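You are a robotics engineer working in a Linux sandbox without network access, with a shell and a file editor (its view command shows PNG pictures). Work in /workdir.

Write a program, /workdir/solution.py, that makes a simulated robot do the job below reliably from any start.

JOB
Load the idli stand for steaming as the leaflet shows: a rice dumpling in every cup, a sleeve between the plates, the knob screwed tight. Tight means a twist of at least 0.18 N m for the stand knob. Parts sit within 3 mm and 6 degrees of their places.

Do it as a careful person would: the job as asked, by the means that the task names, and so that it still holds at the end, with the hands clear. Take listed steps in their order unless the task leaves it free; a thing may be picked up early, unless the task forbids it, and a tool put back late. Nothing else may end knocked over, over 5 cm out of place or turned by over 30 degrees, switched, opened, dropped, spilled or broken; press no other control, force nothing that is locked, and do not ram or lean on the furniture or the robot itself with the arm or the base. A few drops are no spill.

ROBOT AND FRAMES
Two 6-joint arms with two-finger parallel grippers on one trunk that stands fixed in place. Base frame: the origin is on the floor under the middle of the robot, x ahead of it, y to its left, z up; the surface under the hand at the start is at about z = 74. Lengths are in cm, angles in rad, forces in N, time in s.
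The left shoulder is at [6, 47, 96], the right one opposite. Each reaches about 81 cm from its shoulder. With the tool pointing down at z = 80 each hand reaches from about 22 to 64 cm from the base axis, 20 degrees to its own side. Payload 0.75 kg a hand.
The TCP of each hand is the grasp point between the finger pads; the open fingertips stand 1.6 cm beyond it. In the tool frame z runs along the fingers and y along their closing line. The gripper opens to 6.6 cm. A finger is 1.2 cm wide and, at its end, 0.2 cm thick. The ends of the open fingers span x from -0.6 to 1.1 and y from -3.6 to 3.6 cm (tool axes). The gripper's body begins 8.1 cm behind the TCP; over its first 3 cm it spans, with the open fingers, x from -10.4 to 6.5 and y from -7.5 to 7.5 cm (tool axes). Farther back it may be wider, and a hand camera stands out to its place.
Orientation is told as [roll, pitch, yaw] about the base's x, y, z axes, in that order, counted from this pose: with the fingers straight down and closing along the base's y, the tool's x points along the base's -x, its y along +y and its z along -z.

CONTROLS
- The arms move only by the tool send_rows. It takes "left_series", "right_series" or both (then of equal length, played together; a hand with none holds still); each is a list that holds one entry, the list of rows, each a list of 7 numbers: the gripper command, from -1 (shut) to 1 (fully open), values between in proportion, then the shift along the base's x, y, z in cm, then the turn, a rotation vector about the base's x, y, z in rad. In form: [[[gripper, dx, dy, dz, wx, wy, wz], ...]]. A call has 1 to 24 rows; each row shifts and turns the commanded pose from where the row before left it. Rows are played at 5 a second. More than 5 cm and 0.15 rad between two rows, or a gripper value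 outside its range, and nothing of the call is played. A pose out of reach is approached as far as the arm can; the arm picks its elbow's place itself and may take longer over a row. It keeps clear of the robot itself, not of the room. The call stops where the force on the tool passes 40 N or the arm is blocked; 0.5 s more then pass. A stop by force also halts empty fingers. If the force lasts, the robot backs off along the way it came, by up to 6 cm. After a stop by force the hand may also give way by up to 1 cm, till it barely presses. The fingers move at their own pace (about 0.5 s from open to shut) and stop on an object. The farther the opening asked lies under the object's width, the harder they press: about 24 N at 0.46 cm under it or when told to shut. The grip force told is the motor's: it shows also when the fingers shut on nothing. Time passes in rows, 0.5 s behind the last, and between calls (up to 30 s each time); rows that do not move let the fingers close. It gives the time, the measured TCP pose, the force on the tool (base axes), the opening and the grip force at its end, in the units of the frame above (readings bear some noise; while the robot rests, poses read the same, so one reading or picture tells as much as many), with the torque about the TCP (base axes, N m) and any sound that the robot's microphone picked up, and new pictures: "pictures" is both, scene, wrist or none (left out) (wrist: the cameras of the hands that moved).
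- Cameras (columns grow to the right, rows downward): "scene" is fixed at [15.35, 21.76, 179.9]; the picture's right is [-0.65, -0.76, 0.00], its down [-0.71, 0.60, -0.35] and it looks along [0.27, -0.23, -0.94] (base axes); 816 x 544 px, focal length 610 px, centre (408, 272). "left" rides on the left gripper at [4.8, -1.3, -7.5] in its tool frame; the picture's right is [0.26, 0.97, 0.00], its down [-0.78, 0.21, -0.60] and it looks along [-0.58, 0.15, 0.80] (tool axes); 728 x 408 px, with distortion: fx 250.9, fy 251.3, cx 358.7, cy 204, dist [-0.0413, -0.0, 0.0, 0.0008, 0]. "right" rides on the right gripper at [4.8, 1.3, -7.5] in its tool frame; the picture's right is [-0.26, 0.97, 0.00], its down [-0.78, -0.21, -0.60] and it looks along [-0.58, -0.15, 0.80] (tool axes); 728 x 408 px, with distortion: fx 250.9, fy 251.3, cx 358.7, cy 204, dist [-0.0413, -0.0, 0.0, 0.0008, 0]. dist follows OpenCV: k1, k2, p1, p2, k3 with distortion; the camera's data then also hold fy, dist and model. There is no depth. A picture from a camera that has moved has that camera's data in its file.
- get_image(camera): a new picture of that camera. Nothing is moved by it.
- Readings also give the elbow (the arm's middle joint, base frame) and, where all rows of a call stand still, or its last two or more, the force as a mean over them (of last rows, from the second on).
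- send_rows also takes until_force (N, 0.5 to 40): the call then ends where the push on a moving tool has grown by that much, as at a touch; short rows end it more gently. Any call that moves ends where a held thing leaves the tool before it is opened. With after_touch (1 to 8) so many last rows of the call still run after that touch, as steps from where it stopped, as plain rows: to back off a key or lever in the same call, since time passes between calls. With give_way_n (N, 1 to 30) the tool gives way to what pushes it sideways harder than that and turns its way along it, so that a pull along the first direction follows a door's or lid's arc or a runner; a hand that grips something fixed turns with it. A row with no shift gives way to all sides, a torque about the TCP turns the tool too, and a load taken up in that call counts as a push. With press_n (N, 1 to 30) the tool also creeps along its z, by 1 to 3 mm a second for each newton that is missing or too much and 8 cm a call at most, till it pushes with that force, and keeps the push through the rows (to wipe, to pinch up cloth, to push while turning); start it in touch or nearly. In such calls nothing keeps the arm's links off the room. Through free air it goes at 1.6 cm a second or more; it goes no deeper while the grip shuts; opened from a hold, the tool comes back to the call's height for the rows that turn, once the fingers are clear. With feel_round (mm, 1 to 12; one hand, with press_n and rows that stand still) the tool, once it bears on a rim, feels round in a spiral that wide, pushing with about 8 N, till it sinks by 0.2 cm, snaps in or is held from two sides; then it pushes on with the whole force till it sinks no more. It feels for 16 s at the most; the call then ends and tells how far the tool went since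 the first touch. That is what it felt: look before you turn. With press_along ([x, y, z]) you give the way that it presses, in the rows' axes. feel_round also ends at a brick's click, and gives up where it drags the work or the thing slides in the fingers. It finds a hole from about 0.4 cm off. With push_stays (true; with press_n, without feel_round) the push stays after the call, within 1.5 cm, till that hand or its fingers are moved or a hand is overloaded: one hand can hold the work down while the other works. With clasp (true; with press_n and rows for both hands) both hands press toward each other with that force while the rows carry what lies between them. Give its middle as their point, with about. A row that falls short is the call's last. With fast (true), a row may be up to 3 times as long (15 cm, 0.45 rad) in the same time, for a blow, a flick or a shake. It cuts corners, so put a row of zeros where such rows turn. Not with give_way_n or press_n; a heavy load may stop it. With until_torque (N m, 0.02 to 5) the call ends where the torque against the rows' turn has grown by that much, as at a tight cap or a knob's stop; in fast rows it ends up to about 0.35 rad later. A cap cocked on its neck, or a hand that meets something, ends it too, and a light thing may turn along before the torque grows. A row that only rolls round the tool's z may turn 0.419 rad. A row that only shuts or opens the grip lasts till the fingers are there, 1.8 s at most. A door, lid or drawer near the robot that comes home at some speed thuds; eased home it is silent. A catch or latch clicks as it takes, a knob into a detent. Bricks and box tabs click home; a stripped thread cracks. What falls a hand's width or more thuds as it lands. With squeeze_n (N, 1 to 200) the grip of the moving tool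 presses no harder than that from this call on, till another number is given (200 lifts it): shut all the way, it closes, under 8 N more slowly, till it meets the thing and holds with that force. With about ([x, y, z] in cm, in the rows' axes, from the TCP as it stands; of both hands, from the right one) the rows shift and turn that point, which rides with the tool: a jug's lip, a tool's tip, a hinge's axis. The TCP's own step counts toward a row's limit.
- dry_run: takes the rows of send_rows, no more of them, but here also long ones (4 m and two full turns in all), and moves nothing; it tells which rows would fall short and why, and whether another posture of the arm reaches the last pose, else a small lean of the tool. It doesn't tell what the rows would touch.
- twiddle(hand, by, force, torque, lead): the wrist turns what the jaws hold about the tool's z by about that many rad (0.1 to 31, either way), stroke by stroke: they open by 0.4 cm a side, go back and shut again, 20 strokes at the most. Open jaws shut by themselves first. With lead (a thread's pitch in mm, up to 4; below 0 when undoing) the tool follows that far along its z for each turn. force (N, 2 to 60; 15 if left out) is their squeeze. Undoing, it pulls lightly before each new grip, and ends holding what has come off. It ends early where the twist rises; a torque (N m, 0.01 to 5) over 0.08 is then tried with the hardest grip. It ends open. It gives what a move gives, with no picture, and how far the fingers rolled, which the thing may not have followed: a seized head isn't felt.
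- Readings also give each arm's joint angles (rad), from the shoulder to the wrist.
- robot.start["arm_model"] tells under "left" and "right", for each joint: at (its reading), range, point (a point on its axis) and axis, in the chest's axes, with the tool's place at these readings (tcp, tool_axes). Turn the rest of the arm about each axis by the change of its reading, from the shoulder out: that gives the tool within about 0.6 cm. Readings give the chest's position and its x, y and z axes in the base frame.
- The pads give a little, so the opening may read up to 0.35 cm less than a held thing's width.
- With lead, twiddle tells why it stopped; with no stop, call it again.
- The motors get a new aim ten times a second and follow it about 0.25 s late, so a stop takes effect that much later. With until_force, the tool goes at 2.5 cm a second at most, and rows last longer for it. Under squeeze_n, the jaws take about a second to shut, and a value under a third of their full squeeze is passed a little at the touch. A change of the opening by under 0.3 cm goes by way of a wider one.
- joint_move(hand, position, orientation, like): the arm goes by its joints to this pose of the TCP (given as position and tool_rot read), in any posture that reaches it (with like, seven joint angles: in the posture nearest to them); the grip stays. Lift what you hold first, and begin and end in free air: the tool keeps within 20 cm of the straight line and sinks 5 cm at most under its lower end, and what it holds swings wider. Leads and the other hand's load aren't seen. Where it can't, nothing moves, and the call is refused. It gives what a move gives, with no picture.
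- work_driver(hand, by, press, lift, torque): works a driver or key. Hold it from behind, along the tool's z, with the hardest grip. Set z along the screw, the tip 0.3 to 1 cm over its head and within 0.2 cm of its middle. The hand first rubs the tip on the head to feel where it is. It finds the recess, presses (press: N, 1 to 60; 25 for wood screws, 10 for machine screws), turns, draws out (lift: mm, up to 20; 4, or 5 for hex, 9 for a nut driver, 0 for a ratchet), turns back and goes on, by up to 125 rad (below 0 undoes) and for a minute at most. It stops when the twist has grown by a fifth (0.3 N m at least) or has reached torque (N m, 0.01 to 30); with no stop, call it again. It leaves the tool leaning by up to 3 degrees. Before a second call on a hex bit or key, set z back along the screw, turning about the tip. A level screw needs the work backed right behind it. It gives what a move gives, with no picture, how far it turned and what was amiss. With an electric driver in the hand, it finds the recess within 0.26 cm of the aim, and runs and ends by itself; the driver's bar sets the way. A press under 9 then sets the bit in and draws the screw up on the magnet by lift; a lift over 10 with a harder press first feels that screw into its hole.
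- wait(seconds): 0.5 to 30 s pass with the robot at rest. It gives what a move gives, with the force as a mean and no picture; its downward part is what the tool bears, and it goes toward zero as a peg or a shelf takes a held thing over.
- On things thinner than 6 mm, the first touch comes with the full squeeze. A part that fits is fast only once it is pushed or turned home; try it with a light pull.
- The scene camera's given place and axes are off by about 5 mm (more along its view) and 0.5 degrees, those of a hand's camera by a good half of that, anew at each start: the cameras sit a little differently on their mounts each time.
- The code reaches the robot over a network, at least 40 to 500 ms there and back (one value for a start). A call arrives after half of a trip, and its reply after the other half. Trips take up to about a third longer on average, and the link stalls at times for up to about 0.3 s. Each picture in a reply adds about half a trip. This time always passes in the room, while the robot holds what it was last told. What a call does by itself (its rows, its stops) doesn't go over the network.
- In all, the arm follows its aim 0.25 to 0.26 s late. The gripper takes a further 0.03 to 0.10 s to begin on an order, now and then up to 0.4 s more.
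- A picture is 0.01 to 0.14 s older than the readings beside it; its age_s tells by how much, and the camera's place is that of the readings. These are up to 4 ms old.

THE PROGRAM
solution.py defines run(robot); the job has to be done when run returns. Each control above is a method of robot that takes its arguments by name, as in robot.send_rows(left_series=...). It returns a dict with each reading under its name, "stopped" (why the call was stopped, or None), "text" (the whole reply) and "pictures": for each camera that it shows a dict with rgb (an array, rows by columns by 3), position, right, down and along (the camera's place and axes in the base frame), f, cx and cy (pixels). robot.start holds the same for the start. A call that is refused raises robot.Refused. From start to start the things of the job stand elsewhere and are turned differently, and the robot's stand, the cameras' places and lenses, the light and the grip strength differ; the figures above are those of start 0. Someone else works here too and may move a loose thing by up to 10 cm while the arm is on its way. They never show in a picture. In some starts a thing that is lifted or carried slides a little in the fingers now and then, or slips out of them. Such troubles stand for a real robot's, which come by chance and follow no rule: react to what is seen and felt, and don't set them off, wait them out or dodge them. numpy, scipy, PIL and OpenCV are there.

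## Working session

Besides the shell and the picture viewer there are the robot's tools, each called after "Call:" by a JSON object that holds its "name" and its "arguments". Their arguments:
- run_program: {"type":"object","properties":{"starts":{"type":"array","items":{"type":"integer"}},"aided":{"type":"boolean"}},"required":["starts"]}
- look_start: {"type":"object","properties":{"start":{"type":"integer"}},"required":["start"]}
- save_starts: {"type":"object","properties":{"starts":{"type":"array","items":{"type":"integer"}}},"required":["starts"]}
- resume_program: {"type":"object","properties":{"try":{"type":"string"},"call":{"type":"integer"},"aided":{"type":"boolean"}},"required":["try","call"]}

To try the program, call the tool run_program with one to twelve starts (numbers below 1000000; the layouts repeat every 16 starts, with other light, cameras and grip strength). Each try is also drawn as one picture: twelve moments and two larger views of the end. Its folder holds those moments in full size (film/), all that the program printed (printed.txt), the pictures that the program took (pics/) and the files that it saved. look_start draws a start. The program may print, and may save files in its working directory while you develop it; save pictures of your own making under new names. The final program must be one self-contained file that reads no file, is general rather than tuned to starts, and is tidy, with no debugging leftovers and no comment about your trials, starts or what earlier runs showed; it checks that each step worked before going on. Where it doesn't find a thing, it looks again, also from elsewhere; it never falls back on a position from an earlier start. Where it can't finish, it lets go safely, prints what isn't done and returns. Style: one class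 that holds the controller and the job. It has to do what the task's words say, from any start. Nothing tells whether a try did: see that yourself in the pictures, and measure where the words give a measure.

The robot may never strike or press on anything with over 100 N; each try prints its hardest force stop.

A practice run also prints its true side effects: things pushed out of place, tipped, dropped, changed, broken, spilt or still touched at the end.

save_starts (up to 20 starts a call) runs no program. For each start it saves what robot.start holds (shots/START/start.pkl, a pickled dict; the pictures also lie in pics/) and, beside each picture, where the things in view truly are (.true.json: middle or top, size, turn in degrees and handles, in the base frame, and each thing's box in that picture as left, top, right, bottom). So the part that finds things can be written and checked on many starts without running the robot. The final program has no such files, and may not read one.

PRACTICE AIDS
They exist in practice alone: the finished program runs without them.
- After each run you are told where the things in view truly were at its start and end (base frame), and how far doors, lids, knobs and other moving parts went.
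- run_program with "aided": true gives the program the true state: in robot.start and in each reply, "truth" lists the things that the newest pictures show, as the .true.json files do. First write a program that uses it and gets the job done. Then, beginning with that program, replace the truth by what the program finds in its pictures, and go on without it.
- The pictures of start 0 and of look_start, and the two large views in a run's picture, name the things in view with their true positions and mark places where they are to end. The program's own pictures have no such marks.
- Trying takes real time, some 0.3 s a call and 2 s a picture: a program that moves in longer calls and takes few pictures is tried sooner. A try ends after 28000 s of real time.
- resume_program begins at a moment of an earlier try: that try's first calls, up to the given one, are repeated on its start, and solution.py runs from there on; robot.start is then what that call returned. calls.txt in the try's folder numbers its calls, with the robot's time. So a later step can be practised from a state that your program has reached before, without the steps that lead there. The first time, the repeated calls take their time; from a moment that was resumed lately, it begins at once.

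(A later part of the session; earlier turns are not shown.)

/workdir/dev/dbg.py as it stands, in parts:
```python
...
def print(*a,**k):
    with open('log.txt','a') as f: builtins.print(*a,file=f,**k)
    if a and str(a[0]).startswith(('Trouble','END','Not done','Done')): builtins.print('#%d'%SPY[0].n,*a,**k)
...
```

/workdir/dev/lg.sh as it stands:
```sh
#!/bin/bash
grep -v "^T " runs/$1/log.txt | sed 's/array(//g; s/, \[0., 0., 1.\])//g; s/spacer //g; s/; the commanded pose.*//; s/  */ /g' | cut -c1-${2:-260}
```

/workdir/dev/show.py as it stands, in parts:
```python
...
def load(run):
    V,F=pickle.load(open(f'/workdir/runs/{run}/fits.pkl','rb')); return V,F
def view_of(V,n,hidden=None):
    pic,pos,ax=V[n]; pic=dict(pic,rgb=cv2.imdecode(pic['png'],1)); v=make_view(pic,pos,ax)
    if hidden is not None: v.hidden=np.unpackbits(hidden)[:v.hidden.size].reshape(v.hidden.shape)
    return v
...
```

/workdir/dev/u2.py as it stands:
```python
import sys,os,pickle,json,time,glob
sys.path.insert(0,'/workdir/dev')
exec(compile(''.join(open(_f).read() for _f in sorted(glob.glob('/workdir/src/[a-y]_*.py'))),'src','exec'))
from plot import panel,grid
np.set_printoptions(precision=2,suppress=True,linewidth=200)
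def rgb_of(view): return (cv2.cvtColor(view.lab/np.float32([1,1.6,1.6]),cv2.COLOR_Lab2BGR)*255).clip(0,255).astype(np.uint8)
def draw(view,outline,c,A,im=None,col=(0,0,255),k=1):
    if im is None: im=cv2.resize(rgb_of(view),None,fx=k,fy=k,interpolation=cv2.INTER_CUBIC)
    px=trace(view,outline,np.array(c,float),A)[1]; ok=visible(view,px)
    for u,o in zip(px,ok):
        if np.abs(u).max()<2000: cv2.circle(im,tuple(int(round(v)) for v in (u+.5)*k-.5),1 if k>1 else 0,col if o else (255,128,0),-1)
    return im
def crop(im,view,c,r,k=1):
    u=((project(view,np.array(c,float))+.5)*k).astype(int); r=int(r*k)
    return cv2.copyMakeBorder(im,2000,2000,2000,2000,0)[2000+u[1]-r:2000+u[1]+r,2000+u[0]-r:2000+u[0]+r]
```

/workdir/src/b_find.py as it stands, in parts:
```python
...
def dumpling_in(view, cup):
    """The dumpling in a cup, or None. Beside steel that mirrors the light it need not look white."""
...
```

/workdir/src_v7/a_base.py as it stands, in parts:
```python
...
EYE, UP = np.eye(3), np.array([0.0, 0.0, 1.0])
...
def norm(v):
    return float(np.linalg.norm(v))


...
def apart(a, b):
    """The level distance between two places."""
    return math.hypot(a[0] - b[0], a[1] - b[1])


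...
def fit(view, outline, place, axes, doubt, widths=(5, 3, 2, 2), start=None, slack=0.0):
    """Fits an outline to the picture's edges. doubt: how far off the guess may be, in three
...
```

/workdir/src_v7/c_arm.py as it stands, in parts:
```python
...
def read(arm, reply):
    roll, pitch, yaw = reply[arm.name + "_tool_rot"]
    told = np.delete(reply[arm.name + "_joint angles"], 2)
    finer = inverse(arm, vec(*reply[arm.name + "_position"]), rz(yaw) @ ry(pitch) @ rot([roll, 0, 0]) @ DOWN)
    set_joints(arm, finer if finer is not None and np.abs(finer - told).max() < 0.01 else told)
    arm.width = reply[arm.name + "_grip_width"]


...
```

```bash
cd /workdir && for s in 45 65; do echo "-- $s"; dev/lg.sh 029_start$s 200 | sed -n '/== .* tighten/,$p' | grep -E "gripknob|roll" | awk '/gripknob/ || NR%4==0' | cut -c1-170 | head -40; done
```

```text
-- 45
 gripknob #602 [31.17 -1.62 92.95] [31.18 -1.58 74. ] [(31.8, -1.3, 91.3, -129.0, 0)] [(31.8, -1.3, 82.2, -87.0, 0)]
 roll #604 -2.26 [31.18 -1.61 92.91] M 0.04 F [0.5, 3.5, 13.8] 0.04 [(31.8, -1.3, 91.2, -154.0, 0)] [(31.8, -1.3, 82.2, -87.0, 0)]
 roll #608 -0.45 [31.16 -1.7 92.9 ] M 0.02 F [0.2, 2.5, 4.9] 0.02 [(31.8, -1.4, 91.2, 103.0, 0)] [(31.8, -1.4, 82.2, -88.0, 0)]
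 SHIFT #612 ('idli stand', 82) (31.9, -1.3, -87.0) -> (31.8, -1.5, -88.0) ['attempt', 'tighten', 'roll']
 roll #615 2.69 [31.18 -1.7 92.8 ] M 0.07 F [0.8, 1.8, 11.1] 0.07 [(31.8, -1.5, 91.1, -78.0, 0)] [(31.8, -1.5, 82.2, -88.0, 0)]
 gripknob #626 [31.27 -1.61 92.55] [31.16 -1.68 74. ] [(31.8, -1.4, 91.1, -78.0, 0)] [(31.8, -1.4, 82.2, -88.0, 0)]
 roll #628 -2.25 [31.29 -1.66 92.52] M 0.02 F [-0.7, 0.5, 9.4] 0.02 [(31.8, -1.4, 91.1, -103.0, 0)] [(31.8, -1.4, 82.2, -88.0, 0)]
 roll #632 -0.44 [31.13 -1.83 92.47] M 0.02 F [-0.6, -1.8, 7.8] 0.02 [(31.8, -1.4, 91.1, 154.0, 0)] [(31.8, -1.4, 82.2, -88.0, 0)]
 roll #636 1.35 [31.08 -1.63 92.41] M 0.04 F [0.9, 0.5, 9.0] 0.04 [(31.8, -1.4, 91.1, 52.0, 0)] [(31.8, -1.4, 82.2, -88.0, 0)]
 roll #642 0.46 [31.21 -1.61 93.19] M 0.01 F [-2.6, -2.6, 0.0] 0.01 [(31.8, -1.5, 91.0, -25.0, 0)] [(31.8, -1.5, 82.2, -88.0, 0)]
 gripknob #650 [31.15 -1.76 92.52] [31.16 -1.7 74. ] [(31.8, -1.5, 91.0, -25.0, 0)] [(31.8, -1.5, 82.2, -88.0, 0)]
 roll #653 -1.79 [31.14 -1.74 92.45] M 0.04 F [3.5, 6.3, 10.3] 0.04 [(31.8, -1.5, 91.0, -76.0, 0)] [(31.8, -1.5, 82.2, -88.0, 0)]
 SHIFT #656 ('idli stand', 82) (31.8, -1.5, -88.0) -> (31.7, -1.8, -90.0) ['attempt', 'tighten', 'roll']
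 roll #657 -0.00 [31.12 -2.02 92.41] M 0.05 F [-0.2, -2.1, 3.2] 0.05 [(31.7, -1.8, 91.0, -179.0, 0)] [(31.7, -1.8, 82.2, -90.0, 0)]
 roll #661 1.79 [31.15 -2. 92.33] M 0.03 F [0.9, -0.4, 11.1] 0.03 [(31.8, -1.8, 90.9, 78.0, 0)] [(31.8, -1.8, 82.2, -90.0, 0)]
 roll #668 -2.69 [31.07 -1.99 92.25] M -0.01 F [0.0, 2.0, 0.1] -0.01 [(31.7, -1.9, 90.9, 25.0, 0)] [(31.7, -1.9, 82.2, -90.0, 0)]
 gripknob #674 [30.99 -2.16 92.35] [31.07 -2.09 74. ] [(31.7, -1.9, 90.9, 25.0, 0)] [(31.7, -1.9, 82.2, -90.0, 0)]
 DMOVE #677 0 [-0.11 -0.23] -> [-0.1 -0.05] ['attempt', 'tighten', 'roll']
 SHIFT #679 ('idli stand', 82) (31.7, -1.8, -90.0) -> (31.7, -2.1, -92.0) ['attempt', 'tighten', 'roll']
 roll #679 -0.89 [31.04 -2.31 92.27] M 0.03 F [0.3, -0.5, 3.0] 0.03 [(31.7, -2.2, 90.9, -78.0, 0)] [(31.7, -2.1, 82.2, -92.0, 0)]
 roll #682 0.45 [31.15 -2.42 92.21] M 0.07 F [2.6, -0.6, 2.9] 0.07 [(31.7, -2.3, 90.9, -156.0, 0)] [(31.7, -2.3, 82.2, -93.0, 0)]
 roll #686 2.25 [31.1 -2.52 92.15] M 0.02 F [2.1, -0.4, 12.7] 0.02 [(31.7, -2.3, 90.8, 100.0, 0)] [(31.7, -2.3, 82.2, -93.0, 0)]
 gripknob #698 [31.06 -2.6 92.34] [30.94 -2.59 74. ] [(31.6, -2.4, 90.8, 74.0, 0)] [(31.6, -2.4, 82.2, -92.0, 0)]
 SHIFT #703 ('idli plate', 82) (31.6, -2.2, 89.0) -> (31.5, -2.4, 90.0) ['attempt', 'tighten', 'roll']
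 roll #706 0.46 [30.9 -2.7 92.25] M 0.03 F [0.0, 0.3, 5.8] 0.03 [(31.6, -2.4, 90.8, -106.0, 0)] [(31.6, -2.4, 82.2, -92.0, 0)]
 roll #710 2.26 [30.96 -2.54 92.21] M 0.05 F [2.0, 4.2, 13.9] 0.05 [(31.6, -2.4, 90.7, 151.0, 0)] [(31.6, -2.4, 82.2, -92.0, 0)]
 gripknob #722 [31.08 -2.56 92.32] [30.93 -2.65 74. ] [(31.6, -2.4, 90.7, 126.0, 0)] [(31.6, -2.4, 82.2, -92.0, 0)]
 roll #727 -0.88 [30.99 -2.8 92.27] M -0.02 F [1.1, 0.8, 5.3] -0.02 [(31.6, -2.4, 90.7, 24.0, 0)] [(31.6, -2.4, 82.2, -92.0, 0)]
 roll #731 0.91 [30.81 -2.69 92.2 ] M 0.03 F [0.4, 2.6, 6.4] 0.03 [(31.6, -2.4, 90.6, -78.0, 0)] [(31.6, -2.4, 82.2, -92.0, 0)]
 roll #735 2.72 [30.98 -2.52 92.17] M -0.02 F [1.9, 6.0, 13.7] -0.02 [(31.6, -2.5, 90.6, 179.0, 0)] [(31.6, -2.5, 82.2, -93.0, 0)]
 gripknob #746 [30.91 -2.71 92.14] [30.93 -2.69 74. ] [(31.6, -2.4, 90.6, 179.0, 0)] [(31.6, -2.4, 82.2, -93.0, 0)]
 roll #748 -2.23 [30.9 -2.72 92.09] M 0.08 F [1.2, 2.6, 6.0] 0.08 [(31.6, -2.5, 90.6, 153.0, 0)] [(31.6, -2.5, 82.2, -93.0, 0)]
 SHIFT #751 ('idli stand', 82) (31.6, -2.4, -92.0) -> (31.6, -2.6, -94.0) ['attempt', 'tighten', 'roll']
-- 65
 gripknob #566 [30.65 -1.99 92.46] [30.75 -1.89 74. ] [(30.8, -2.1, 91.3, 80.0, 0)] [(30.8, -2.1, 82.2, -108.0, 0)]
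 roll #568 -2.25 [30.6 -1.94 92.46] M -0.01 F [2.5, 5.7, 9.4] -0.01 [(30.8, -2.1, 91.2, 55.0, 0)] [(30.8, -2.1, 82.2, -108.0, 0)]
 roll #571 -0.90 [30.59 -1.89 92.47] M 0.02 F [3.4, 5.1, 10.6] 0.02 [(30.7, -2.2, 91.3, -22.0, 1)] [(30.8, -2.1, 82.2, -108.0, 0)]
 SHIFT #572 ('idli plate', 87) (30.8, -2.1, 53.0) -> (30.8, -2.3, 51.0) ['attempt', 'tighten', 'roll']
 SHIFT #573 ('idli plate', 82) (30.9, -2.4, 96.0) -> (31.0, -2.6, 94.0) ['attempt', 'tighten', 'roll']
 roll #575 0.91 [31.06 -2.3 92.39] M 0.07 F [1.3, -2.1, 6.6] 0.07 [(30.9, -2.5, 91.2, -126.0, 0)] [(30.9, -2.5, 82.2, -112.0, 0)]
 roll #579 2.70 [30.93 -2.46 92.33] M -0.01 F [-2.8, -7.3, 9.8] -0.01 [(30.9, -2.5, 91.2, 132.0, 0)] [(30.9, -2.5, 82.2, -112.0, 0)]
 gripknob #588 [30.91 -2.31 92.51] [30.93 -2.37 74. ] [(30.9, -2.5, 91.2, 132.0, 0)] [(30.9, -2.5, 82.2, -112.0, 0)]
 roll #590 -2.24 [30.92 -2.35 92.48] M 0.03 F [0.9, 2.4, 9.6] 0.03 [(30.9, -2.5, 91.1, 106.0, 0)] [(30.9, -2.5, 82.2, -112.0, 0)]
 roll #594 -0.44 [30.89 -2.38 92.45] M 0.05 F [-0.8, -0.8, 4.5] 0.05 [(30.9, -2.5, 91.1, 4.0, 0)] [(30.9, -2.5, 82.2, -112.0, 0)]
 roll #598 1.35 [30.84 -2.37 92.41] M 0.01 F [2.7, 3.8, 5.8] 0.01 [(30.9, -2.6, 91.1, -99.0, 0)] [(30.9, -2.5, 82.2, -112.0, 0)]
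 roll #604 0.46 [30.93 -2.43 92.49] M 0.01 F [-0.4, 0.4, -0.1] 0.01 [(30.9, -2.6, 91.0, -177.0, 0)] [(30.9, -2.6, 82.2, -112.0, 0)]
 gripknob #612 [30.93 -2.34 92.61] [30.95 -2.45 74. ] [(30.9, -2.6, 91.0, -176.0, 0)] [(30.9, -2.6, 82.2, -112.0, 0)]
 roll #615 -1.79 [30.96 -2.42 92.57] M 0.02 F [1.8, 1.1, 11.8] 0.02 [(30.9, -2.6, 91.0, 132.0, 0)] [(30.9, -2.6, 82.2, -112.0, 0)]
 roll #618 -0.45 [30.85 -2.5 92.55] M 0.06 F [-1.7, -3.4, 9.9] 0.06 [(30.9, -2.6, 91.0, 55.0, 0)] [(30.9, -2.6, 82.2, -112.0, 0)]
 roll #622 1.35 [30.72 -2.41 92.52] M 0.04 F [1.6, 5.1, 6.6] 0.04 [(30.9, -2.6, 91.0, -48.0, 0)] [(30.9, -2.6, 82.2, -112.0, 0)]
 SHIFT #625 ('idli plate', 77) (30.9, -2.5, 49.0) -> (30.8, -2.7, 49.0) ['attempt', 'tighten', 'roll']
 roll #630 -2.68 [30.82 -2.33 92.42] M 0.0 F [0.5, 2.0, 0.0] 0.0 [(30.8, -2.8, 90.9, -126.0, 0)] [(30.8, -2.8, 82.2, -112.0, 0)]
 gripknob #635 [30.8 -2.56 92.39] [30.84 -2.59 74. ] [(30.8, -2.8, 90.9, -126.0, 0)] [(30.8, -2.8, 82.2, -112.0, 0)]
 roll #639 -1.34 [30.78 -2.58 92.36] M 0.01 F [3.4, 6.4, 9.0] 0.01 [(30.8, -2.8, 90.9, 156.0, 0)] [(30.8, -2.8, 82.2, -112.0, 0)]
 roll #643 0.46 [30.75 -2.61 92.34] M 0.06 F [1.6, 2.8, 4.0] 0.06 [(30.8, -2.8, 90.9, 53.0, 0)] [(30.8, -2.8, 82.2, -112.0, 0)]
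 roll #647 2.25 [30.73 -2.63 92.29] M 0.01 F [2.3, 3.8, 4.6] 0.01 [(30.8, -2.8, 90.8, -50.0, 0)] [(30.8, -2.8, 82.2, -112.0, 0)]
 gripknob #658 [30.77 -2.62 92.25] [30.84 -2.65 74. ] [(30.8, -2.8, 90.8, -75.0, 0)] [(30.8, -2.8, 82.2, -112.0, 0)]
 roll #663 -0.90 [30.76 -2.65 92.19] M 0.0 F [1.8, 2.2, 10.4] 0.0 [(30.8, -2.8, 90.8, -178.0, 0)] [(30.8, -2.8, 82.2, -112.0, 0)]
 SHIFT #667 ('idli plate', 77) (30.8, -2.7, 49.0) -> (30.7, -2.9, 49.0) ['attempt', 'tighten', 'roll']
 SHIFT #670 ('idli stand', 82) (30.9, -2.7, -112.0) -> (30.8, -2.9, -113.0) ['attempt', 'tighten', 'roll']
 roll #676 -2.68 [30.75 -2.57 92.28] M 0.01 F [0.0, 0.3, -0.9] 0.01 [(30.8, -2.9, 90.7, -24.0, 0)] [(30.8, -2.9, 82.2, -113.0, 0)]
 gripknob #682 [30.65 -2.76 91.93] [30.8 -2.71 74. ] [(30.8, -2.9, 90.7, -24.0, 0)] [(30.8, -2.9, 82.2, -113.0, 0)]
 roll #685 -1.79 [30.57 -2.71 91.91] M 0.05 F [2.1, 6.0, 6.6] 0.05 [(30.8, -2.9, 90.7, -75.0, 0)] [(30.8, -2.9, 82.2, -113.0, 0)]
 SHIFT #687 ('idli plate', 82) (30.8, -3.0, 93.0) -> (31.0, -3.4, 89.0) ['attempt', 'tighten', 'roll']
 roll #689 -0.00 [30.89 -3.01 91.87] M 0.02 F [3.4, 1.1, 4.0] 0.02 [(30.9, -3.3, 90.7, -178.0, 0)] [(30.9, -3.3, 82.2, -117.0, 0)]
 roll #693 1.81 [30.97 -3.22 91.82] M 0.05 F [1.6, -5.3, 10.1] 0.05 [(30.9, -3.4, 90.6, 78.0, 0)] [(30.9, -3.4, 82.2, -117.0, 0)]
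 roll #700 -2.68 [30.88 -3.17 92.07] M 0.03 F [1.2, 1.9, 1.1] 0.03 [(30.9, -3.4, 90.6, 27.0, 0)] [(30.9, -3.4, 82.2, -117.0, 0)]
 gripknob #703 [30.9 -3.16 92.01] [30.92 -3.18 74. ] [(30.9, -3.4, 90.6, 27.0, 0)] [(30.9, -3.4, 82.2, -117.0, 0)]
 roll #707 -1.34 [30.89 -3.24 91.99] M 0.1 F [3.8, 4.0, 11.7] 0.1 [(30.9, -3.4, 90.6, -50.0, 0)] [(30.9, -3.4, 82.2, -117.0, 0)]
```

```bash
cd /workdir && dev/lg.sh 029_start70 200 | grep -n -B22 -A25 "== .* tighten" | head -64
```

```text
249- #466 dumpling [35.37 -0.72 86. ] ('d', [0.11, 0.01, 0.06], 'q 0.90 seen 1.00', [-0.0, -0.0, 0.0])
250- gauged #466 [([0.13, 0.01], [0.1, -0.02], 0, True), ([0.09, 0.14], [0.12, 0.2], 0, True), ([0.14, -0.01], [0.08, 0.0], 0, True), ([0.09, 0.3], [0.1, 0.42], 0, True)]
251-== #466 t=1049 centre_dumpling
252- #470 dumpling [26.79 -2.97 86.05] ('d', [-0.02, -0.05, -0.02], 'q 0.90 seen 1.00', [-0.0, -0.0, -0.0])
253- DMOVE #474 2 [0.22 0.37] -> [0.07 0.21] ['work', 'attempt', 'centre_dumpling']
254- #478 plate [31.01 -1.97 85.8 ] ('d', [-0.01, -0.0, -0.04], 'q 0.85 seen 0.53', [0.0, -0.2, 16.7])
255- #478 plate [31.01 -1.97 85.8 ] ('d', [-0.01, -0.01, -0.04], 'q 0.85 seen 0.53', [0.0, -0.2, 16.7])
256- #478 dumpling [35.31 -0.68 86.01] None
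257- #478 dumpling [29.71 2.34 86.01] ('d', [0.1, 0.12, 0.01], 'q 0.89 seen 1.00', [-0.0, -0.0, 0.0])
258- #478 dumpling [32.3 -6.28 86.01] ('d', [0.13, 0.0, 0.06], 'q 0.79 seen 1.00', [0.0, -0.0, 0.0])
259- #478 dumpling [26.69 -3.27 86.01] ('d', [-0.01, 0.11, 0.02], 'q 0.82 seen 1.00', [-0.0, -0.0, 0.0])
260- #478 knob [31. -1.97 89.16] ('d', [-0.86, -0.45, 0.69], 'q 0.65 seen 1.00', [0.1, 0.0, 0.0])
261- #480 plate [31. -1.97 85.8 ] ('d', [0.05, -0.13, -0.03], 'q 0.90 seen 0.55', [-0.1, 0.0, 16.5])
262- #480 plate [31. -1.97 85.8 ] ('d', [0.05, -0.13, -0.03], 'q 0.90 seen 0.55', [-0.1, 0.0, 16.5])
263- #480 dumpling [35.37 -0.82 86.02] ('d', [0.4, 0.21, 0.03], 'q 0.57 seen 1.00', [-0.0, 0.0, 0.0])
264- #484 plate [31.06 -2.1 85.8 ] ('d', [0.01, 0.08, -0.08], 'q 0.79 seen 0.73', [-0.1, -0.1, 16.6])
265- #484 plate [31.06 -2.1 85.8 ] ('d', [0.01, 0.08, -0.08], 'q 0.79 seen 0.73', [-0.1, -0.1, 16.6])
266- #484 dumpling [29.78 2.29 85.96] ('d', [0.09, 0.13, 0.05], 'q 0.98 seen 1.00', [0.0, 0.0, 0.0])
267- #484 dumpling [32.35 -6.34 85.98] ('d', [0.14, -0.0, 0.05], 'q 0.90 seen 1.00', [-0.0, 0.0, 0.0])
268- #484 dumpling [26.75 -3.31 85.97] ('d', [-0.02, 0.11, 0.04], 'q 0.92 seen 1.00', [-0.0, 0.0, 0.0])
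269- #484 dumpling [35.38 -0.74 85.98] ('d', [0.12, 0.03, 0.03], 'q 0.91 seen 0.75', [-0.0, 0.0, 0.0])
270- gauged #484 [([0.09, 0.14], [0.12, 0.2], 0, True), ([0.15, -0.02], [0.08, 0.0], 0, True), ([-0.03, 0.11], [0.0, 0.22], 0, True), ([0.12, 0.04], [0.1, -0.02], 0, True)]
271:== #484 t=1092 tighten
272- #487 plate [31.06 -2.1 85.8 ] ('d', [-0.03, 0.09, -0.07], 'q 0.83 seen 0.52', [0.1, -0.1, 16.7])
273- #487 plate [31.06 -2.1 85.8 ] ('d', [-0.03, 0.09, -0.07], 'q 0.83 seen 0.52', [0.1, -0.0, 16.7])
274- roll #491 0.43 [30.99 -2.04 91.98] M -0.04 F [0.4, -0.5, -0.4] -0.04 [] [(30.9, -2.0, 82.2, -93.0, 0)]
275- #492 knob [31.02 -2.02 89.06] None
276- roll #493 -2.68 [30.94 -2.04 92.07] M -0.07 F [-0.7, -0.6, -0.5] -0.07 [] [(30.9, -2.0, 82.2, -93.0, 0)]
277- #494 knob [31.02 -2.02 89.06] ('d', [-0.72, 0.43, 0.45], 'q 0.64 seen 0.81', [0.0, -0.2, 0.0])
278-Trouble: the knob was not gripped well.
279-== #499 t=1123 recover
280- #509 plate [30.87 -1.99 85.8 ] ('d', [0.16, 0.0, -0.06], 'q 0.87 seen 0.60', [-0.0, -0.2, 16.7])
281- #509 plate [30.87 -1.99 85.8 ] ('d', [0.16, 0.0, -0.06], 'q 0.87 seen 0.60', [-0.0, -0.3, 16.7])
282- #509 dumpling [35.33 -0.69 85.99] None
283- #509 dumpling [29.73 2.33 85.99] ('d', [0.05, 0.1, 0.05], 'q 0.92 seen 1.00', [-0.0, -0.0, 0.0])
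284- #509 dumpling [32.32 -6.29 85.99] ('d', [0.1, 0.0, 0.08], 'q 0.77 seen 1.00', [-0.0, -0.0, 0.0])
285- #509 dumpling [26.71 -3.28 85.99] ('d', [-0.03, 0.1, 0.04], 'q 0.88 seen 1.00', [-0.0, -0.0, 0.0])
286- #509 knob [31.02 -1.98 89.14] None
287- #511 plate [31.02 -1.98 85.8 ] ('d', [0.02, -0.11, -0.04], 'q 0.89 seen 0.53', [-0.0, 0.0, 16.6])
288- #511 plate [31.02 -1.98 85.8 ] ('d', [0.02, -0.11, -0.04], 'q 0.90 seen 0.53', [-0.0, 0.0, 16.6])
289- #511 dumpling [35.35 -0.81 86.01] ('d', [0.11, 0.02, -0.01], 'q 0.76 seen 1.00', [-0.0, 0.0, -0.0])
290- #511 knob [31.04 -2.1 89.16] None
291- #513 plate [31.04 -2.1 85.8 ] ('d', [-0.02, 0.05, -0.04], 'q 0.88 seen 0.44', [-0.0, -0.3, 16.6])
292- #513 plate [31.04 -2.1 85.8 ] ('d', [-0.02, 0.05, -0.04], 'q 0.88 seen 0.44', [-0.0, -0.3, 16.6])
293- #513 knob [31.02 -2.05 89.16] None
294-Trouble: a knob is not seen in its place.
295-== #513 t=1154 recover
296- #521 plate [31.02 -2.05 85.8 ] ('d', [-0.0, 0.07, -0.07], 'q 0.83 seen 0.69', [0.0, -0.2, 16.7])
--
300- #521 dumpling [32.31 -6.29 85.98] ('d', [0.14, -0.0, 0.05], 'q 0.70 seen 1.00', [-0.0, -0.0, 0.0])
301- #521 dumpling [26.71 -3.27 85.98] ('d', [-0.01, 0.11, 0.03], 'q 0.84 seen 1.00', [-0.0, -0.0, 0.0])
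302- #521 knob [31.02 -1.98 89.13] None
303- #524 plate [31.02 -1.98 85.8 ] ('d', [0.05, -0.03, -0.08], 'q 0.79 seen 0.92', [-0.1, -0.1, 16.6])
304- #524 plate [31.02 -1.98 85.8 ] ('d', [0.05, -0.03, -0.08], 'q 0.78 seen 0.92', [-0.1, -0.1, 16.6])
305- #524 dumpling [35.38 -0.72 85.97] ('d', [0.13, 0.03, 0.02], 'q 0.90 seen 0.72', [-0.0, 0.0, 0.0])
306- #524 dumpling [29.78 2.31 85.96] ('d', [0.09, 0.13, 0.06], 'q 0.98 seen 1.00', [0.0, 0.0, 0.0])
307- #524 dumpling [32.36 -6.32 85.98] ('d', [0.15, -0.01, 0.03], 'q 0.86 seen 1.00', [-0.0, 0.0, 0.0])
308- #524 dumpling [26.76 -3.29 85.96] ('d', [-0.02, 0.12, 0.07], 'q 0.90 seen 1.00', [-0.0, 0.0, 0.0])
309- gauged #524 [([0.13, 0.03], [0.1, -0.02], 0, True), ([0.09, 0.14], [0.12, 0.2], 0, True), ([0.15, -0.02], [0.08, 0.0], 0, True), ([-0.04, 0.12], [0.0, 0.22], 0, True)]
310-== #524 t=1176 add_knob
311- #527 knob [ 62.84 -20.65 74.8 ] ('d', [0.01, -0.02, -0.12], 'q 0.94 seen 1.00', [-0.1, 0.0, -0.0])
312- took t=1193.7 knob [ 62.85 -20.67 74.69] yaw 25 tilt 24 w 3.02 [(62.7, -20.7, 79.1, -150.0, 0)]
313- set aside #541 knob [ 30. -22. 74.] [(30.1, -21.7, 75.6, 142.0, 0)]
314- #544 knob [ 30. -22. 74.] ('d', [0.27, 0.27, -0.2], 'q 0.90 seen 1.00', [0.0, 0.0, 0.0])
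```

```bash
cd /workdir && for s in 65 45 64; do dev/lg.sh 029_start$s 250 | grep -E "gauged|== .* (tighten|add_knob|end)" | tail -8; echo; done; cat > dev/cen4.py <<'E'
import sys,glob,re,numpy as np
E=[]
for run in sorted(glob.glob('runs/%s_*'%sys.argv[1])):
    for l in open(run+'/log.txt'):
        if l.startswith('   gauged'):
            for o in eval(l[l.index('['):].replace('np.True_','True').replace('np.False_','False')):
                if o[1] is not None: E.append((*o[0],*o[1]))
E=np.array(E); d=E[:,:2]-E[:,2:]; print(len(E),d.mean(0),d.std(0),np.percentile(np.linalg.norm(d,axis=1),[50,90,99,100]))
E
python3 dev/cen4.py 029; python3 dev/show.py 029_start70 478 2 200
```

```text
 gauged #485 [([0.09, -0.0], [0.1, 0.06], 0, True), ([0.13, -0.12], [0.06, -0.0], 0, True), ([-0.17, -0.28], [-0.16, -0.2], 0, True), ([0.06, -0.14], [0.1, -0.06], 0, True)]
 gauged #510 [([0.09, -0.0], [0.1, 0.06], 0, True), ([0.12, -0.11], [0.06, -0.0], 0, True), ([-0.04, 0.02], [-0.06, 0.1], 0, True), ([0.07, -0.16], [0.1, -0.06], 0, True)]
== #510 t=893 add_knob
== #550 t=960 tighten
 gauged #722 [([0.1, -0.03], [0.04, 0.0], 0, True), ([0.14, -0.16], [0.0, -0.04], 0, True), ([-0.01, 0.01], [-0.0, 0.04], 0, True), ([0.05, -0.19], [0.06, -0.1], 0, True)]
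 gauged #744 [([0.1, -0.03], [0.04, 0.0], 0, True), ([-0.16, -0.1], [-0.2, -0.04], 0, True), ([-0.04, 0.01], [-0.0, 0.04], 0, True), ([0.07, -0.2], [0.06, -0.1], 0, True)]
 gauged #764 [([0.09, -0.02], [0.04, 0.0], 0, True), ([-0.17, -0.09], [-0.2, -0.04], 0, True), ([-0.04, 0.02], [-0.0, 0.04], 0, True), ([-0.04, 0.07], [-0.04, 0.2], 0, True)]
== #770 t=1271 end

 gauged #206 [([-0.04, 0.0], [-0.11, 0.02], 0, True), ([-0.12, -0.02], [-0.18, 0.01], 0, True), ([0.15, 0.0], None), ([0.04, -0.05], None)]
 gauged #385 [([-0.0, 0.03], [-0.05, 0.0], 0, True), ([0.03, 0.15], [-0.0, 0.15], 0, True), ([-0.0, 0.08], [0.0, 0.15], 0, True), ([0.05, 0.12], [0.05, 0.1], 0, True)]
 gauged #546 [([0.05, 0.15], [-0.01, 0.12], 0, True), ([0.01, -0.17], [0.02, -0.19], 0, True), ([0.01, 0.07], [0.08, -0.01], 0, True), ([-0.01, 0.05], [0.01, 0.08], 0, True)]
== #546 t=960 add_knob
== #585 t=1025 tighten
 gauged #763 [([0.06, 0.14], [0.02, 0.1], 0, True), ([0.0, -0.17], [-0.1, -0.12], 0, True), ([0.01, 0.07], [-0.0, 0.02], 0, True), ([-0.01, 0.05], [-0.02, 0.1], 0, True)]
== #769 t=1266 end

 gauged #287 [([0.13, 0.11], [0.19, 0.03], 0, True), ([0.05, -0.12], [0.03, -0.09], 0, True), ([0.04, 0.07], [0.07, 0.09], 0, True), ([-0.04, -0.06], [-0.09, -0.03], 0, True)]
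 gauged #411 [([-0.01, -0.03], [-0.0, -0.02], 0, True), ([-0.04, -0.08], [0.02, -0.1], 0, True), ([-0.03, 0.05], [0.0, 0.12], 0, True), ([-0.0, -0.06], [-0.02, 0.0], 0, True)]
== #411 t=802 add_knob
 gauged #426 [([-0.01, -0.04], [-0.0, -0.02], 0, True), ([-0.04, -0.09], [0.02, -0.1], 0, True), ([-0.01, -0.06], [-0.02, 0.0], 0, True), ([-0.02, 0.06], [0.0, 0.12], 0, True)]
== #434 t=848 add_knob
== #453 t=892 tighten
 gauged #625 [([-0.05, -0.07], [-0.03, -0.15], 0, True), ([-0.05, -0.01], [-0.07, -0.05], 0, True), ([-0.01, 0.09], [0.05, 0.07], 0, True), ([-0.01, -0.03], [0.05, -0.07], 0, True)]
== #630 t=1139 end

271 [ 0.00601476 -0.03630996] [0.05957711 0.06886829] [0.0728011  0.14035669 0.22899322 0.6041523 ]
```

View /workdir/dev/a.png

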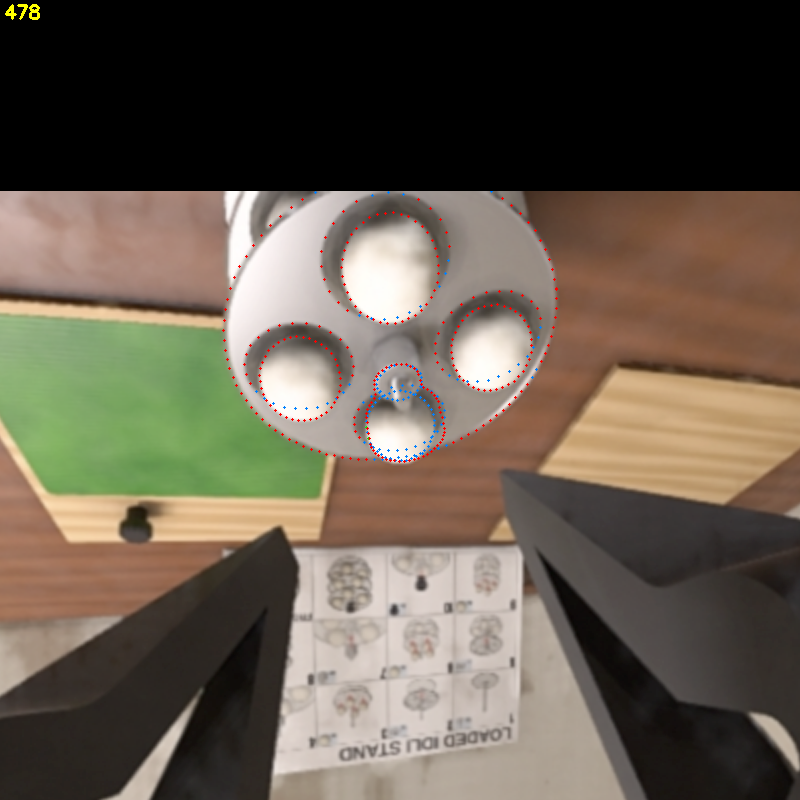

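```bash
cd /workdir && cat >> dev/cen4.py <<'E'
for run in sorted(glob.glob('runs/%s_*'%sys.argv[1])):
    for l in open(run+'/log.txt'):
        if l.startswith('   gauged'):
            for o in eval(l[l.index('['):].replace('np.True_','True').replace('np.False_','False')):
                if o[1] is not None and np.linalg.norm(np.subtract(o[0],o[1]))>.18: print(run,l.split()[1],o)
E
python3 dev/cen4.py 029; for s in 39 66; do dev/lg.sh 029_start$s 200 | grep -E "^==|took|pose|Trouble|search" | sed -n 1,60p | awk '{print substr($0,1,150)}' | grep -B3 -A3 pose | head -40; done
```

```text
271 [ 0.00601476 -0.03630996] [0.05957711 0.06886829] [0.0728011  0.14035669 0.22899322 0.6041523 ]
runs/029_start39 #240 ([0.03, -0.1], [-0.14, 0.13], 0, True)
runs/029_start39 #273 ([0.09, -0.04], [0.1, 0.14], 0, True)
runs/029_start63 #245 ([0.23, -0.1], [0.19, 0.08], 0, True)
runs/029_start65 #722 ([0.14, -0.16], [0.0, -0.04], 0, True)
runs/029_start66 #156 ([0.14, -0.12], [-0.04, 0.03], 0, True)
runs/029_start66 #175 ([0.12, -0.13], [0.04, 0.05], 0, True)
runs/029_start69 #165 ([0.41, -0.42], [0.16, 0.13], 0, True)
runs/029_start69 #204 ([0.16, 0.1], [0.01, 0.27], 0, True)
Trouble: the right arm was stopped.
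== #94 t=170 recover
== #104 t=184 add_dumpling
 pose #114 4 [ 56.98 -27.2 76.73] ([ 57.37, -28.08, 75.65]), [-0.35, 0.61, 0.71]), np.False_) []
 took t=216.5 dumpling [ 57.42 -28.18 75.63] yaw 120 tilt 6 w 3.62 [(50.9, -22.9, 76.6, -146.0, 0), (51.6, -29.3, 76.6, -96.0, 0)]
== #130 t=229 add_dumpling
 took t=247.9 dumpling [ 56.85 -22.85 74.98] yaw 25 tilt 12 w 3.6 [(50.7, -16.5, 76.6, 164.0, 0), (50.9, -22.9, 76.6, -146.0, 0), (51.6, -29.3, 76.6, 
--
Trouble: the right arm was stopped.
== #174 t=305 recover
== #184 t=321 add_dumpling
 pose #189 2 [ 55.69 -10.29 76.68] None [(56.1, -10.3, 76.6, 135.0, 0)]
 took t=341.8 dumpling [ 55.56 -10.35 74.99] yaw 36 tilt 18 w 3.6 [(50.0, -10.2, 76.6, 114.0, 0), (50.7, -16.5, 76.6, 164.0, 0), (55.9, -10.3, 78.8, 1
== #205 t=356 add_dumpling
 took t=368.9 dumpling [ 51.07 -29.35 75.01] yaw 21 tilt 12 w 3.64 [(45.1, -29.4, 76.6, -116.0, 0), (50.9, -22.9, 76.6, -146.0, 0), (51.5, -29.2, 79.3
--
== #505 t=880 add_dumpling
 took t=892.2 dumpling [ 43.04 -10.43 75.02] yaw 90 tilt 12 w 3.6 [(43.5, -10.3, 79.2, 94.0, 0)]
== #519 t=901 add_dumpling
 pose #534 6 [ 30. -34. 75.8] ([ 29.99, -34.11, 74.11]), np.True_) [(30.4, -34.1, 75.7, 8.0, 0)]
== #534 t=934 add_dumpling
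 took t=955.6 dumpling [ 29.98 -34.01 74.07] yaw -62 tilt 28 w 3.56 [(30.7, -33.7, 78.7, 8.0, 1)]
== #549 t=966 add_dumpling
 pose #561 5 [ 29.99 -21.77 76.71] ([ 30.1 , -22.12, 74.12]), np.True_) [(30.5, -22.1, 75.7, -42.0, 0)]
== #561 t=991 add_dumpling
== #207 t=401 add_plate
 took t=418.5 plate [48.33 25.62 74.83] yaw -95 tilt 40 w 1.99 [(48.7, 25.4, 79.4, 107.0, 0)]
== #241 t=466 add_dumpling
 pose #251 4 [ 55.29 -29.96 76.8 ] ([ 55.31, -29.98, 74.98]), np.True_) []
== #251 t=488 add_dumpling
 took t=504.4 dumpling [ 55.27 -29.98 75.06] yaw 19 tilt 12 w 3.58 [(49.0, -29.4, 76.6, -104.0, 0)]
== #267 t=517 add_dumpling
```

```bash
cd /workdir && dev/lg.sh 029_start69 220 | sed -n '/#15[0-9] plate/,/== .* add_sleeve/p' | head -60; python3 dev/show.py 029_start69 163,165,204 2 130
```

```text
 #156 plate [31.07 -3.05 75.8 ] ('d', [-0.05, 0.01, -0.07], 'q 0.74 seen 0.42', [-0.0, -0.3, 15.7])
 #156 plate [31.07 -3.05 75.8 ] ('d', [0.0, 0.15, -0.11], 'q 0.57 seen 0.41', [-0.5, -0.3, 15.2])
 #162 plate [31.02 -3.04 75.8 ] ('d', [-0.01, 0.11, -0.1], 'q 0.79 seen 0.64', [0.2, -0.2, 15.8])
 #162 plate [31.02 -3.04 75.8 ] ('d', [-0.01, 0.11, -0.1], 'q 0.79 seen 0.64', [0.2, -0.2, 15.8])
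 #162 dumpling [35.34 -1.7 75.95] ('d', [0.06, -0.1, 0.06], 'q 0.73 seen 1.00', [-0.0, -0.0, 0.0])
 #162 dumpling [29.78 1.4 75.95] ('d', [0.13, -0.02, 0.04], 'q 0.88 seen 1.00', [-0.0, 0.0, 0.0])
 #162 dumpling [32.24 -7.26 75.95] ('d', [0.11, 0.11, 0.07], 'q 0.83 seen 1.00', [-0.0, -0.0, 0.0])
 #162 dumpling [26.68 -4.16 75.95] ('d', [-0.01, 0.01, 0.07], 'q 0.84 seen 1.00', [-0.0, -0.0, 0.0])
 #165 plate [31.01 -2.93 75.8 ] ('d', [-0.05, 0.05, -0.23], 'q 0.89 seen 0.88', [0.5, 0.2, 15.6])
 #165 plate [31.01 -2.93 75.8 ] ('d', [-0.05, 0.05, -0.23], 'q 0.89 seen 0.88', [0.5, 0.2, 15.6])
 #165 dumpling [35.3 -1.67 75.81] ('d', [0.1, -0.12, 0.05], 'q 0.98 seen 0.85', [0.0, 0.0, 0.0])
 #165 dumpling [29.75 1.45 75.86] ('d', [0.13, -0.05, 0.06], 'q 0.98 seen 1.00', [0.0, 0.0, 0.0])
 #165 dumpling [32.17 -7.21 75.78] ('d', [0.42, -0.43, -0.01], 'q 0.66 seen 1.00', [0.0, 0.0, -0.0])
 #165 dumpling [26.63 -4.09 75.83] ('d', [0.02, -0.05, 0.02], 'q 0.95 seen 1.00', [0.0, 0.0, 0.0])
 gauged #165 [([0.11, -0.12], None), ([0.13, -0.04], [0.14, -0.03], 0, True), ([0.41, -0.42], [0.16, 0.13], 0, True), ([0.02, -0.05], None)]
== #165 t=331 centre_dumpling
 #169 dumpling [32.65 -7.68 76.05] ('d', [-0.31, 0.44, 0.08], 'q 0.87 seen 1.00', [-0.0, -0.0, 0.0])
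 SHIFT #177 ('idli plate', 77) (31.0, -2.5, 61.0) -> (31.0, -2.4, 58.0) ['work', 'attempt', 'centre_dumpling']
 #182 plate [31.01 -2.93 75.8 ] ('d', [-0.01, 0.08, -0.12], 'q 0.79 seen 0.62', [0.2, -0.2, 13.1])
 #182 plate [31.01 -2.93 75.8 ] ('d', [-0.01, 0.08, -0.12], 'q 0.79 seen 0.62', [0.2, -0.1, 13.2])
 #182 dumpling [29.97 1.53 75.93] ('d', [0.12, -0.03, 0.04], 'q 0.89 seen 1.00', [0.0, 0.0, 0.0])
 #182 dumpling [35.38 -1.82 75.93] ('d', [0.1, -0.11, 0.04], 'q 0.69 seen 1.00', [0.0, -0.0, 0.0])
 #182 dumpling [26.61 -3.87 75.93] ('d', [-0.0, 0.01, 0.06], 'q 0.86 seen 1.00', [-0.0, -0.0, 0.0])
 #182 dumpling [32.02 -7.23 75.93] ('d', [0.03, 0.37, 0.07], 'q 0.84 seen 1.00', [-0.0, -0.0, 0.0])
 #185 plate [31. -2.85 75.8 ] ('d', [-0.08, 0.07, -0.28], 'q 0.91 seen 0.85', [0.5, 0.2, 12.9])
 #185 plate [31. -2.85 75.8 ] ('d', [-0.08, 0.07, -0.28], 'q 0.91 seen 0.85', [0.5, 0.2, 12.9])
 #185 dumpling [29.91 1.61 75.81] ('d', [0.14, -0.05, 0.04], 'q 0.98 seen 1.00', [0.0, 0.0, 0.0])
 #185 dumpling [35.3 -1.78 75.76] ('d', [0.08, -0.13, 0.07], 'q 0.98 seen 0.85', [0.0, -0.0, 0.0])
 #185 dumpling [26.53 -3.78 75.78] ('d', [0.03, -0.05, 0.02], 'q 0.95 seen 1.00', [0.0, 0.0, 0.0])
 #185 dumpling [31.92 -7.17 75.73] ('d', [0.1, 0.29, 0.05], 'q 0.92 seen 1.00', [-0.0, 0.0, 0.0])
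 gauged #185 [([0.14, -0.04], [0.01, 0.02], 0, True), ([0.09, -0.12], None), ([0.03, -0.05], None), ([0.11, 0.28], [0.09, 0.38], 1, True)]
== #185 t=370 centre_dumpling
 #189 dumpling [32.13 -6.95 76.05] ('d', [-0.06, 0.08, -0.03], 'q 0.78 seen 1.00', [-0.0, 0.0, -0.0])
 #201 plate [31. -2.85 75.8 ] ('d', [-0.02, -0.0, -0.08], 'q 0.79 seen 0.63', [0.2, -0.1, 13.2])
 #201 plate [31. -2.85 75.8 ] ('d', [-0.02, 0.0, -0.08], 'q 0.80 seen 0.63', [0.2, -0.1, 13.2])
 #201 dumpling [29.95 1.53 75.97] ('d', [0.15, -0.02, 0.01], 'q 0.87 seen 1.00', [-0.0, 0.0, -0.0])
 #201 dumpling [35.36 -1.82 75.97] ('d', [0.13, -0.1, 0.02], 'q 0.69 seen 1.00', [0.0, 0.0, 0.0])
 #201 dumpling [26.6 -3.88 75.97] ('d', [-0.01, 0.01, 0.07], 'q 0.85 seen 1.00', [-0.0, -0.0, 0.0])
 #201 dumpling [32.01 -7.23 75.97] ('d', [0.06, 0.2, 0.07], 'q 0.89 seen 1.00', [-0.0, -0.0, 0.0])
 #204 plate [30.98 -2.85 75.8 ] ('d', [-0.05, 0.12, -0.27], 'q 0.91 seen 0.86', [0.5, 0.2, 12.9])
 #204 plate [30.98 -2.85 75.8 ] ('d', [-0.05, 0.12, -0.27], 'q 0.91 seen 0.86', [0.5, 0.2, 12.9])
 #204 dumpling [29.93 1.66 75.82] ('d', [0.15, -0.05, 0.03], 'q 0.98 seen 1.00', [0.0, 0.0, 0.0])
 #204 dumpling [35.32 -1.73 75.77] ('d', [0.1, -0.13, 0.06], 'q 0.98 seen 0.85', [0.0, 0.0, 0.0])
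 #204 dumpling [26.54 -3.73 75.79] ('d', [0.04, -0.06, 0.03], 'q 0.95 seen 1.00', [0.0, 0.0, 0.0])
 #204 dumpling [31.93 -7.12 75.74] ('d', [0.15, 0.11, 0.06], 'q 0.90 seen 1.00', [-0.0, 0.0, 0.0])
 gauged #204 [([0.15, -0.05], [0.09, 0.03], 0, True), ([0.1, -0.12], None), ([0.04, -0.06], None), ([0.16, 0.1], [0.01, 0.27], 0, True)]
== #204 t=412 add_sleeveTraceback (most recent call last):
  File "/workdir/dev/show.py", line 23, in <module>
    ims=[overlay(V,F,n,k,r) for n in ns]; h=max(i.shape[0] for i in ims); w=max(i.shape[1] for i in ims)
         ~~~~~~~^^^^^^^^^^^
  File "/workdir/dev/show.py", line 12, in overlay
    fs=[f for f in F if f[0]==n]; v=view_of(V,n); im=cv2.resize(rgb_of(v),None,fx=k,fy=k,interpolation=cv2.INTER_CUBIC); im=(255*(im/255.)**.8).astype(np.uint8); c=None
                                    ~~~~~~~^^^^^
  File "/workdir/dev/show.py", line 8, in view_of
    pic,pos,ax=V[n]; pic=dict(pic,rgb=cv2.imdecode(pic['png'],1)); v=make_view(pic,pos,ax)
               ~^^^
KeyError: 163
```

View /workdir/dev/a.png

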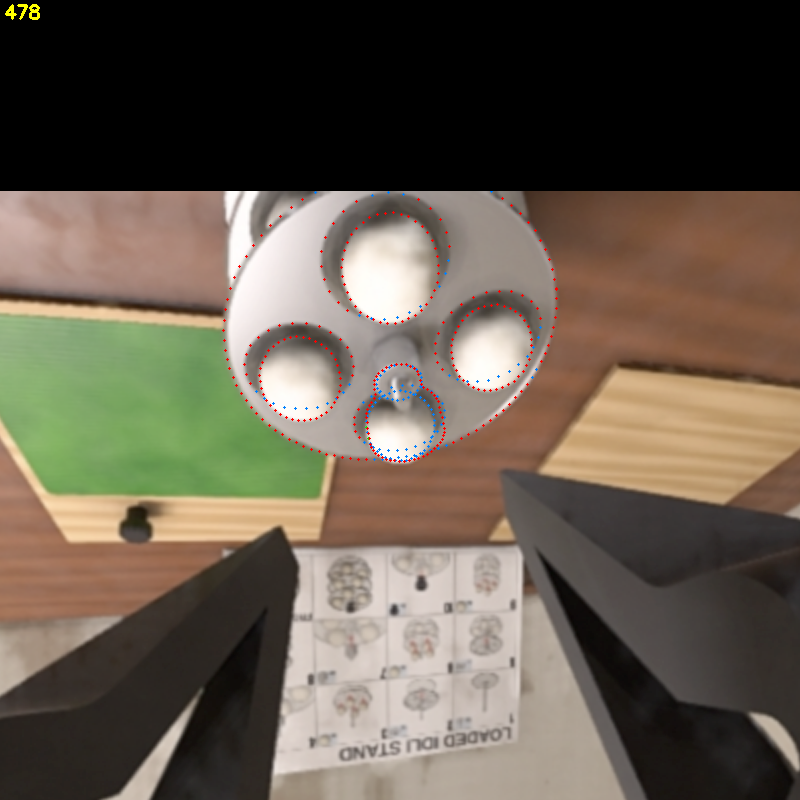

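```bash
cd /workdir && python3 dev/show.py 029_start69 165,185 3 110; cat > dev/g1.py <<'E'
from show import *
import re
Q=[]
for run in sorted(glob.glob('/workdir/runs/029_*')):
    L=open(run+'/log.txt').read().split('\n'); ns=[int(l.split()[1][1:]) for l in L if l.startswith('   gauged')]
    V,F=load(run.split('/')[-1])
    for n in ns:
        fs=[f for f in F if f[0]==n and f[1]=='dumpling']
        for f in fs: Q.append((f[3][2] if f[3] else 0,f[3][3] if f[3] else 0,run[-2:],n,len(fs)))
Q.sort(); print(len(Q)); print([(round(float(q[0]),2),round(float(q[1]),2),*q[2:]) for q in Q[:25]])
E
cd dev; python3 g1.py
```

```text
273
[(0.66, 1.0, '69', 165, 4), (0.7, 0.9, '57', 199, 4), (0.71, 0.75, '39', 273, 4), (0.73, 0.8, '48', 180, 4), (0.75, 1.0, '65', 764, 1), (0.77, 1.0, '57', 164, 4), (0.78, 0.82, '68', 160, 4), (0.78, 0.88, '57', 164, 4), (0.78, 1.0, '65', 204, 4), (0.78, 0.8, '39', 240, 4), (0.79, 1.0, '57', 500, 4), (0.8, 1.0, '57', 753, 4), (0.8, 1.0, '39', 273, 4), (0.81, 0.72, '69', 504, 4), (0.81, 1.0, '48', 180, 4), (0.81, 1.0, '39', 404, 4), (0.81, 1.0, '69', 504, 4), (0.81, 1.0, '69', 715, 4), (0.81, 0.78, '57', 500, 4), (0.81, 0.8, '57', 521, 4), (0.82, 0.78, '48', 198, 4), (0.82, 1.0, '67', 327, 4), (0.82, 1.0, '57', 521, 4), (0.82, 0.72, '39', 798, 4), (0.82, 0.75, '69', 715, 4)]
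```

View /workdir/dev/a.png

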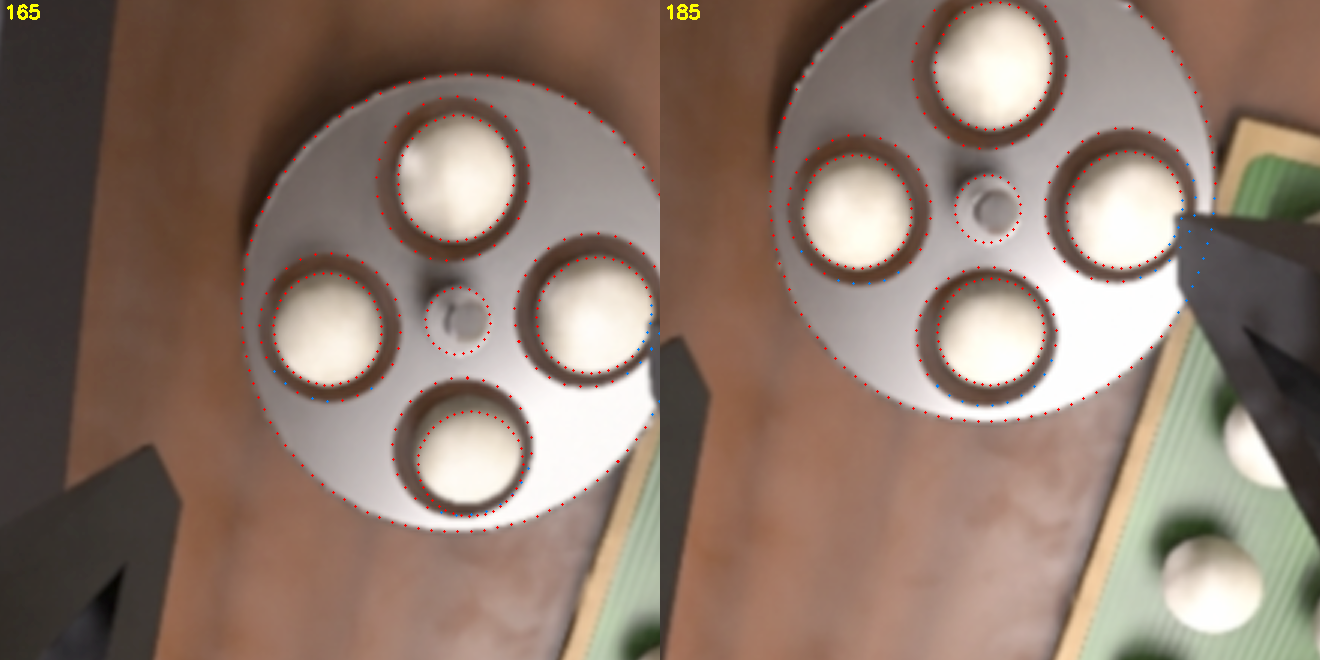

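```bash
cd /workdir && cat > dev/g2.py <<'E'
from show import *
import re
Q=[]
for run in sorted(glob.glob('/workdir/runs/029_*')):
    L=open(run+'/log.txt').read().split('\n'); ns=[int(l.split()[1][1:]) for l in L if l.startswith('   gauged')]
    V,F=load(run.split('/')[-1])
    for n in ns:
        for f in [f for f in F if f[0]==n and f[1]=='dumpling']:
            v=view_of(V,n,f[4]); a=u2.dumpling_in(v,f[2]); b=u2.fit(v,dumpling_outline,f[2],EYE,[.5,.5,.02,0,0,0])
            Q.append((a.quality,b.quality,apart(a.place,b.place),run[-2:],n,(a.place-f[2]).round(2)[:2],(b.place-f[2]).round(2)[:2]))
Q.sort(key=lambda q:q[0]); 
for q in Q[:8]+[q for q in Q if q[2]>.04]: print('%.2f %.2f %.2f'%q[:3],*q[3:])
E
cd dev; python3 g2.py
```

```text
0.66 0.89 0.50 69 165 [ 0.41 -0.42] [0.19 0.03]
0.67 0.67 0.00 57 199 [ 0.1  -0.14] [ 0.1  -0.14]
0.71 0.67 0.01 39 273 [-0.02  0.05] [-0.02  0.04]
0.73 0.74 0.00 57 500 [-0.01 -0.11] [-0.01 -0.11]
0.73 0.73 0.00 48 180 [ 0.03 -0.04] [ 0.03 -0.04]
0.75 0.75 0.00 65 764 [-0.17 -0.09] [-0.17 -0.09]
0.75 0.72 0.00 39 240 [-0.02  0.02] [-0.02  0.02]
0.78 0.83 0.00 65 186 [ 0.16 -0.16] [ 0.16 -0.16]
0.66 0.89 0.50 69 165 [ 0.41 -0.42] [0.19 0.03]
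0.83 0.89 0.04 68 160 [-0.06 -0.14] [-0.09 -0.12]
```

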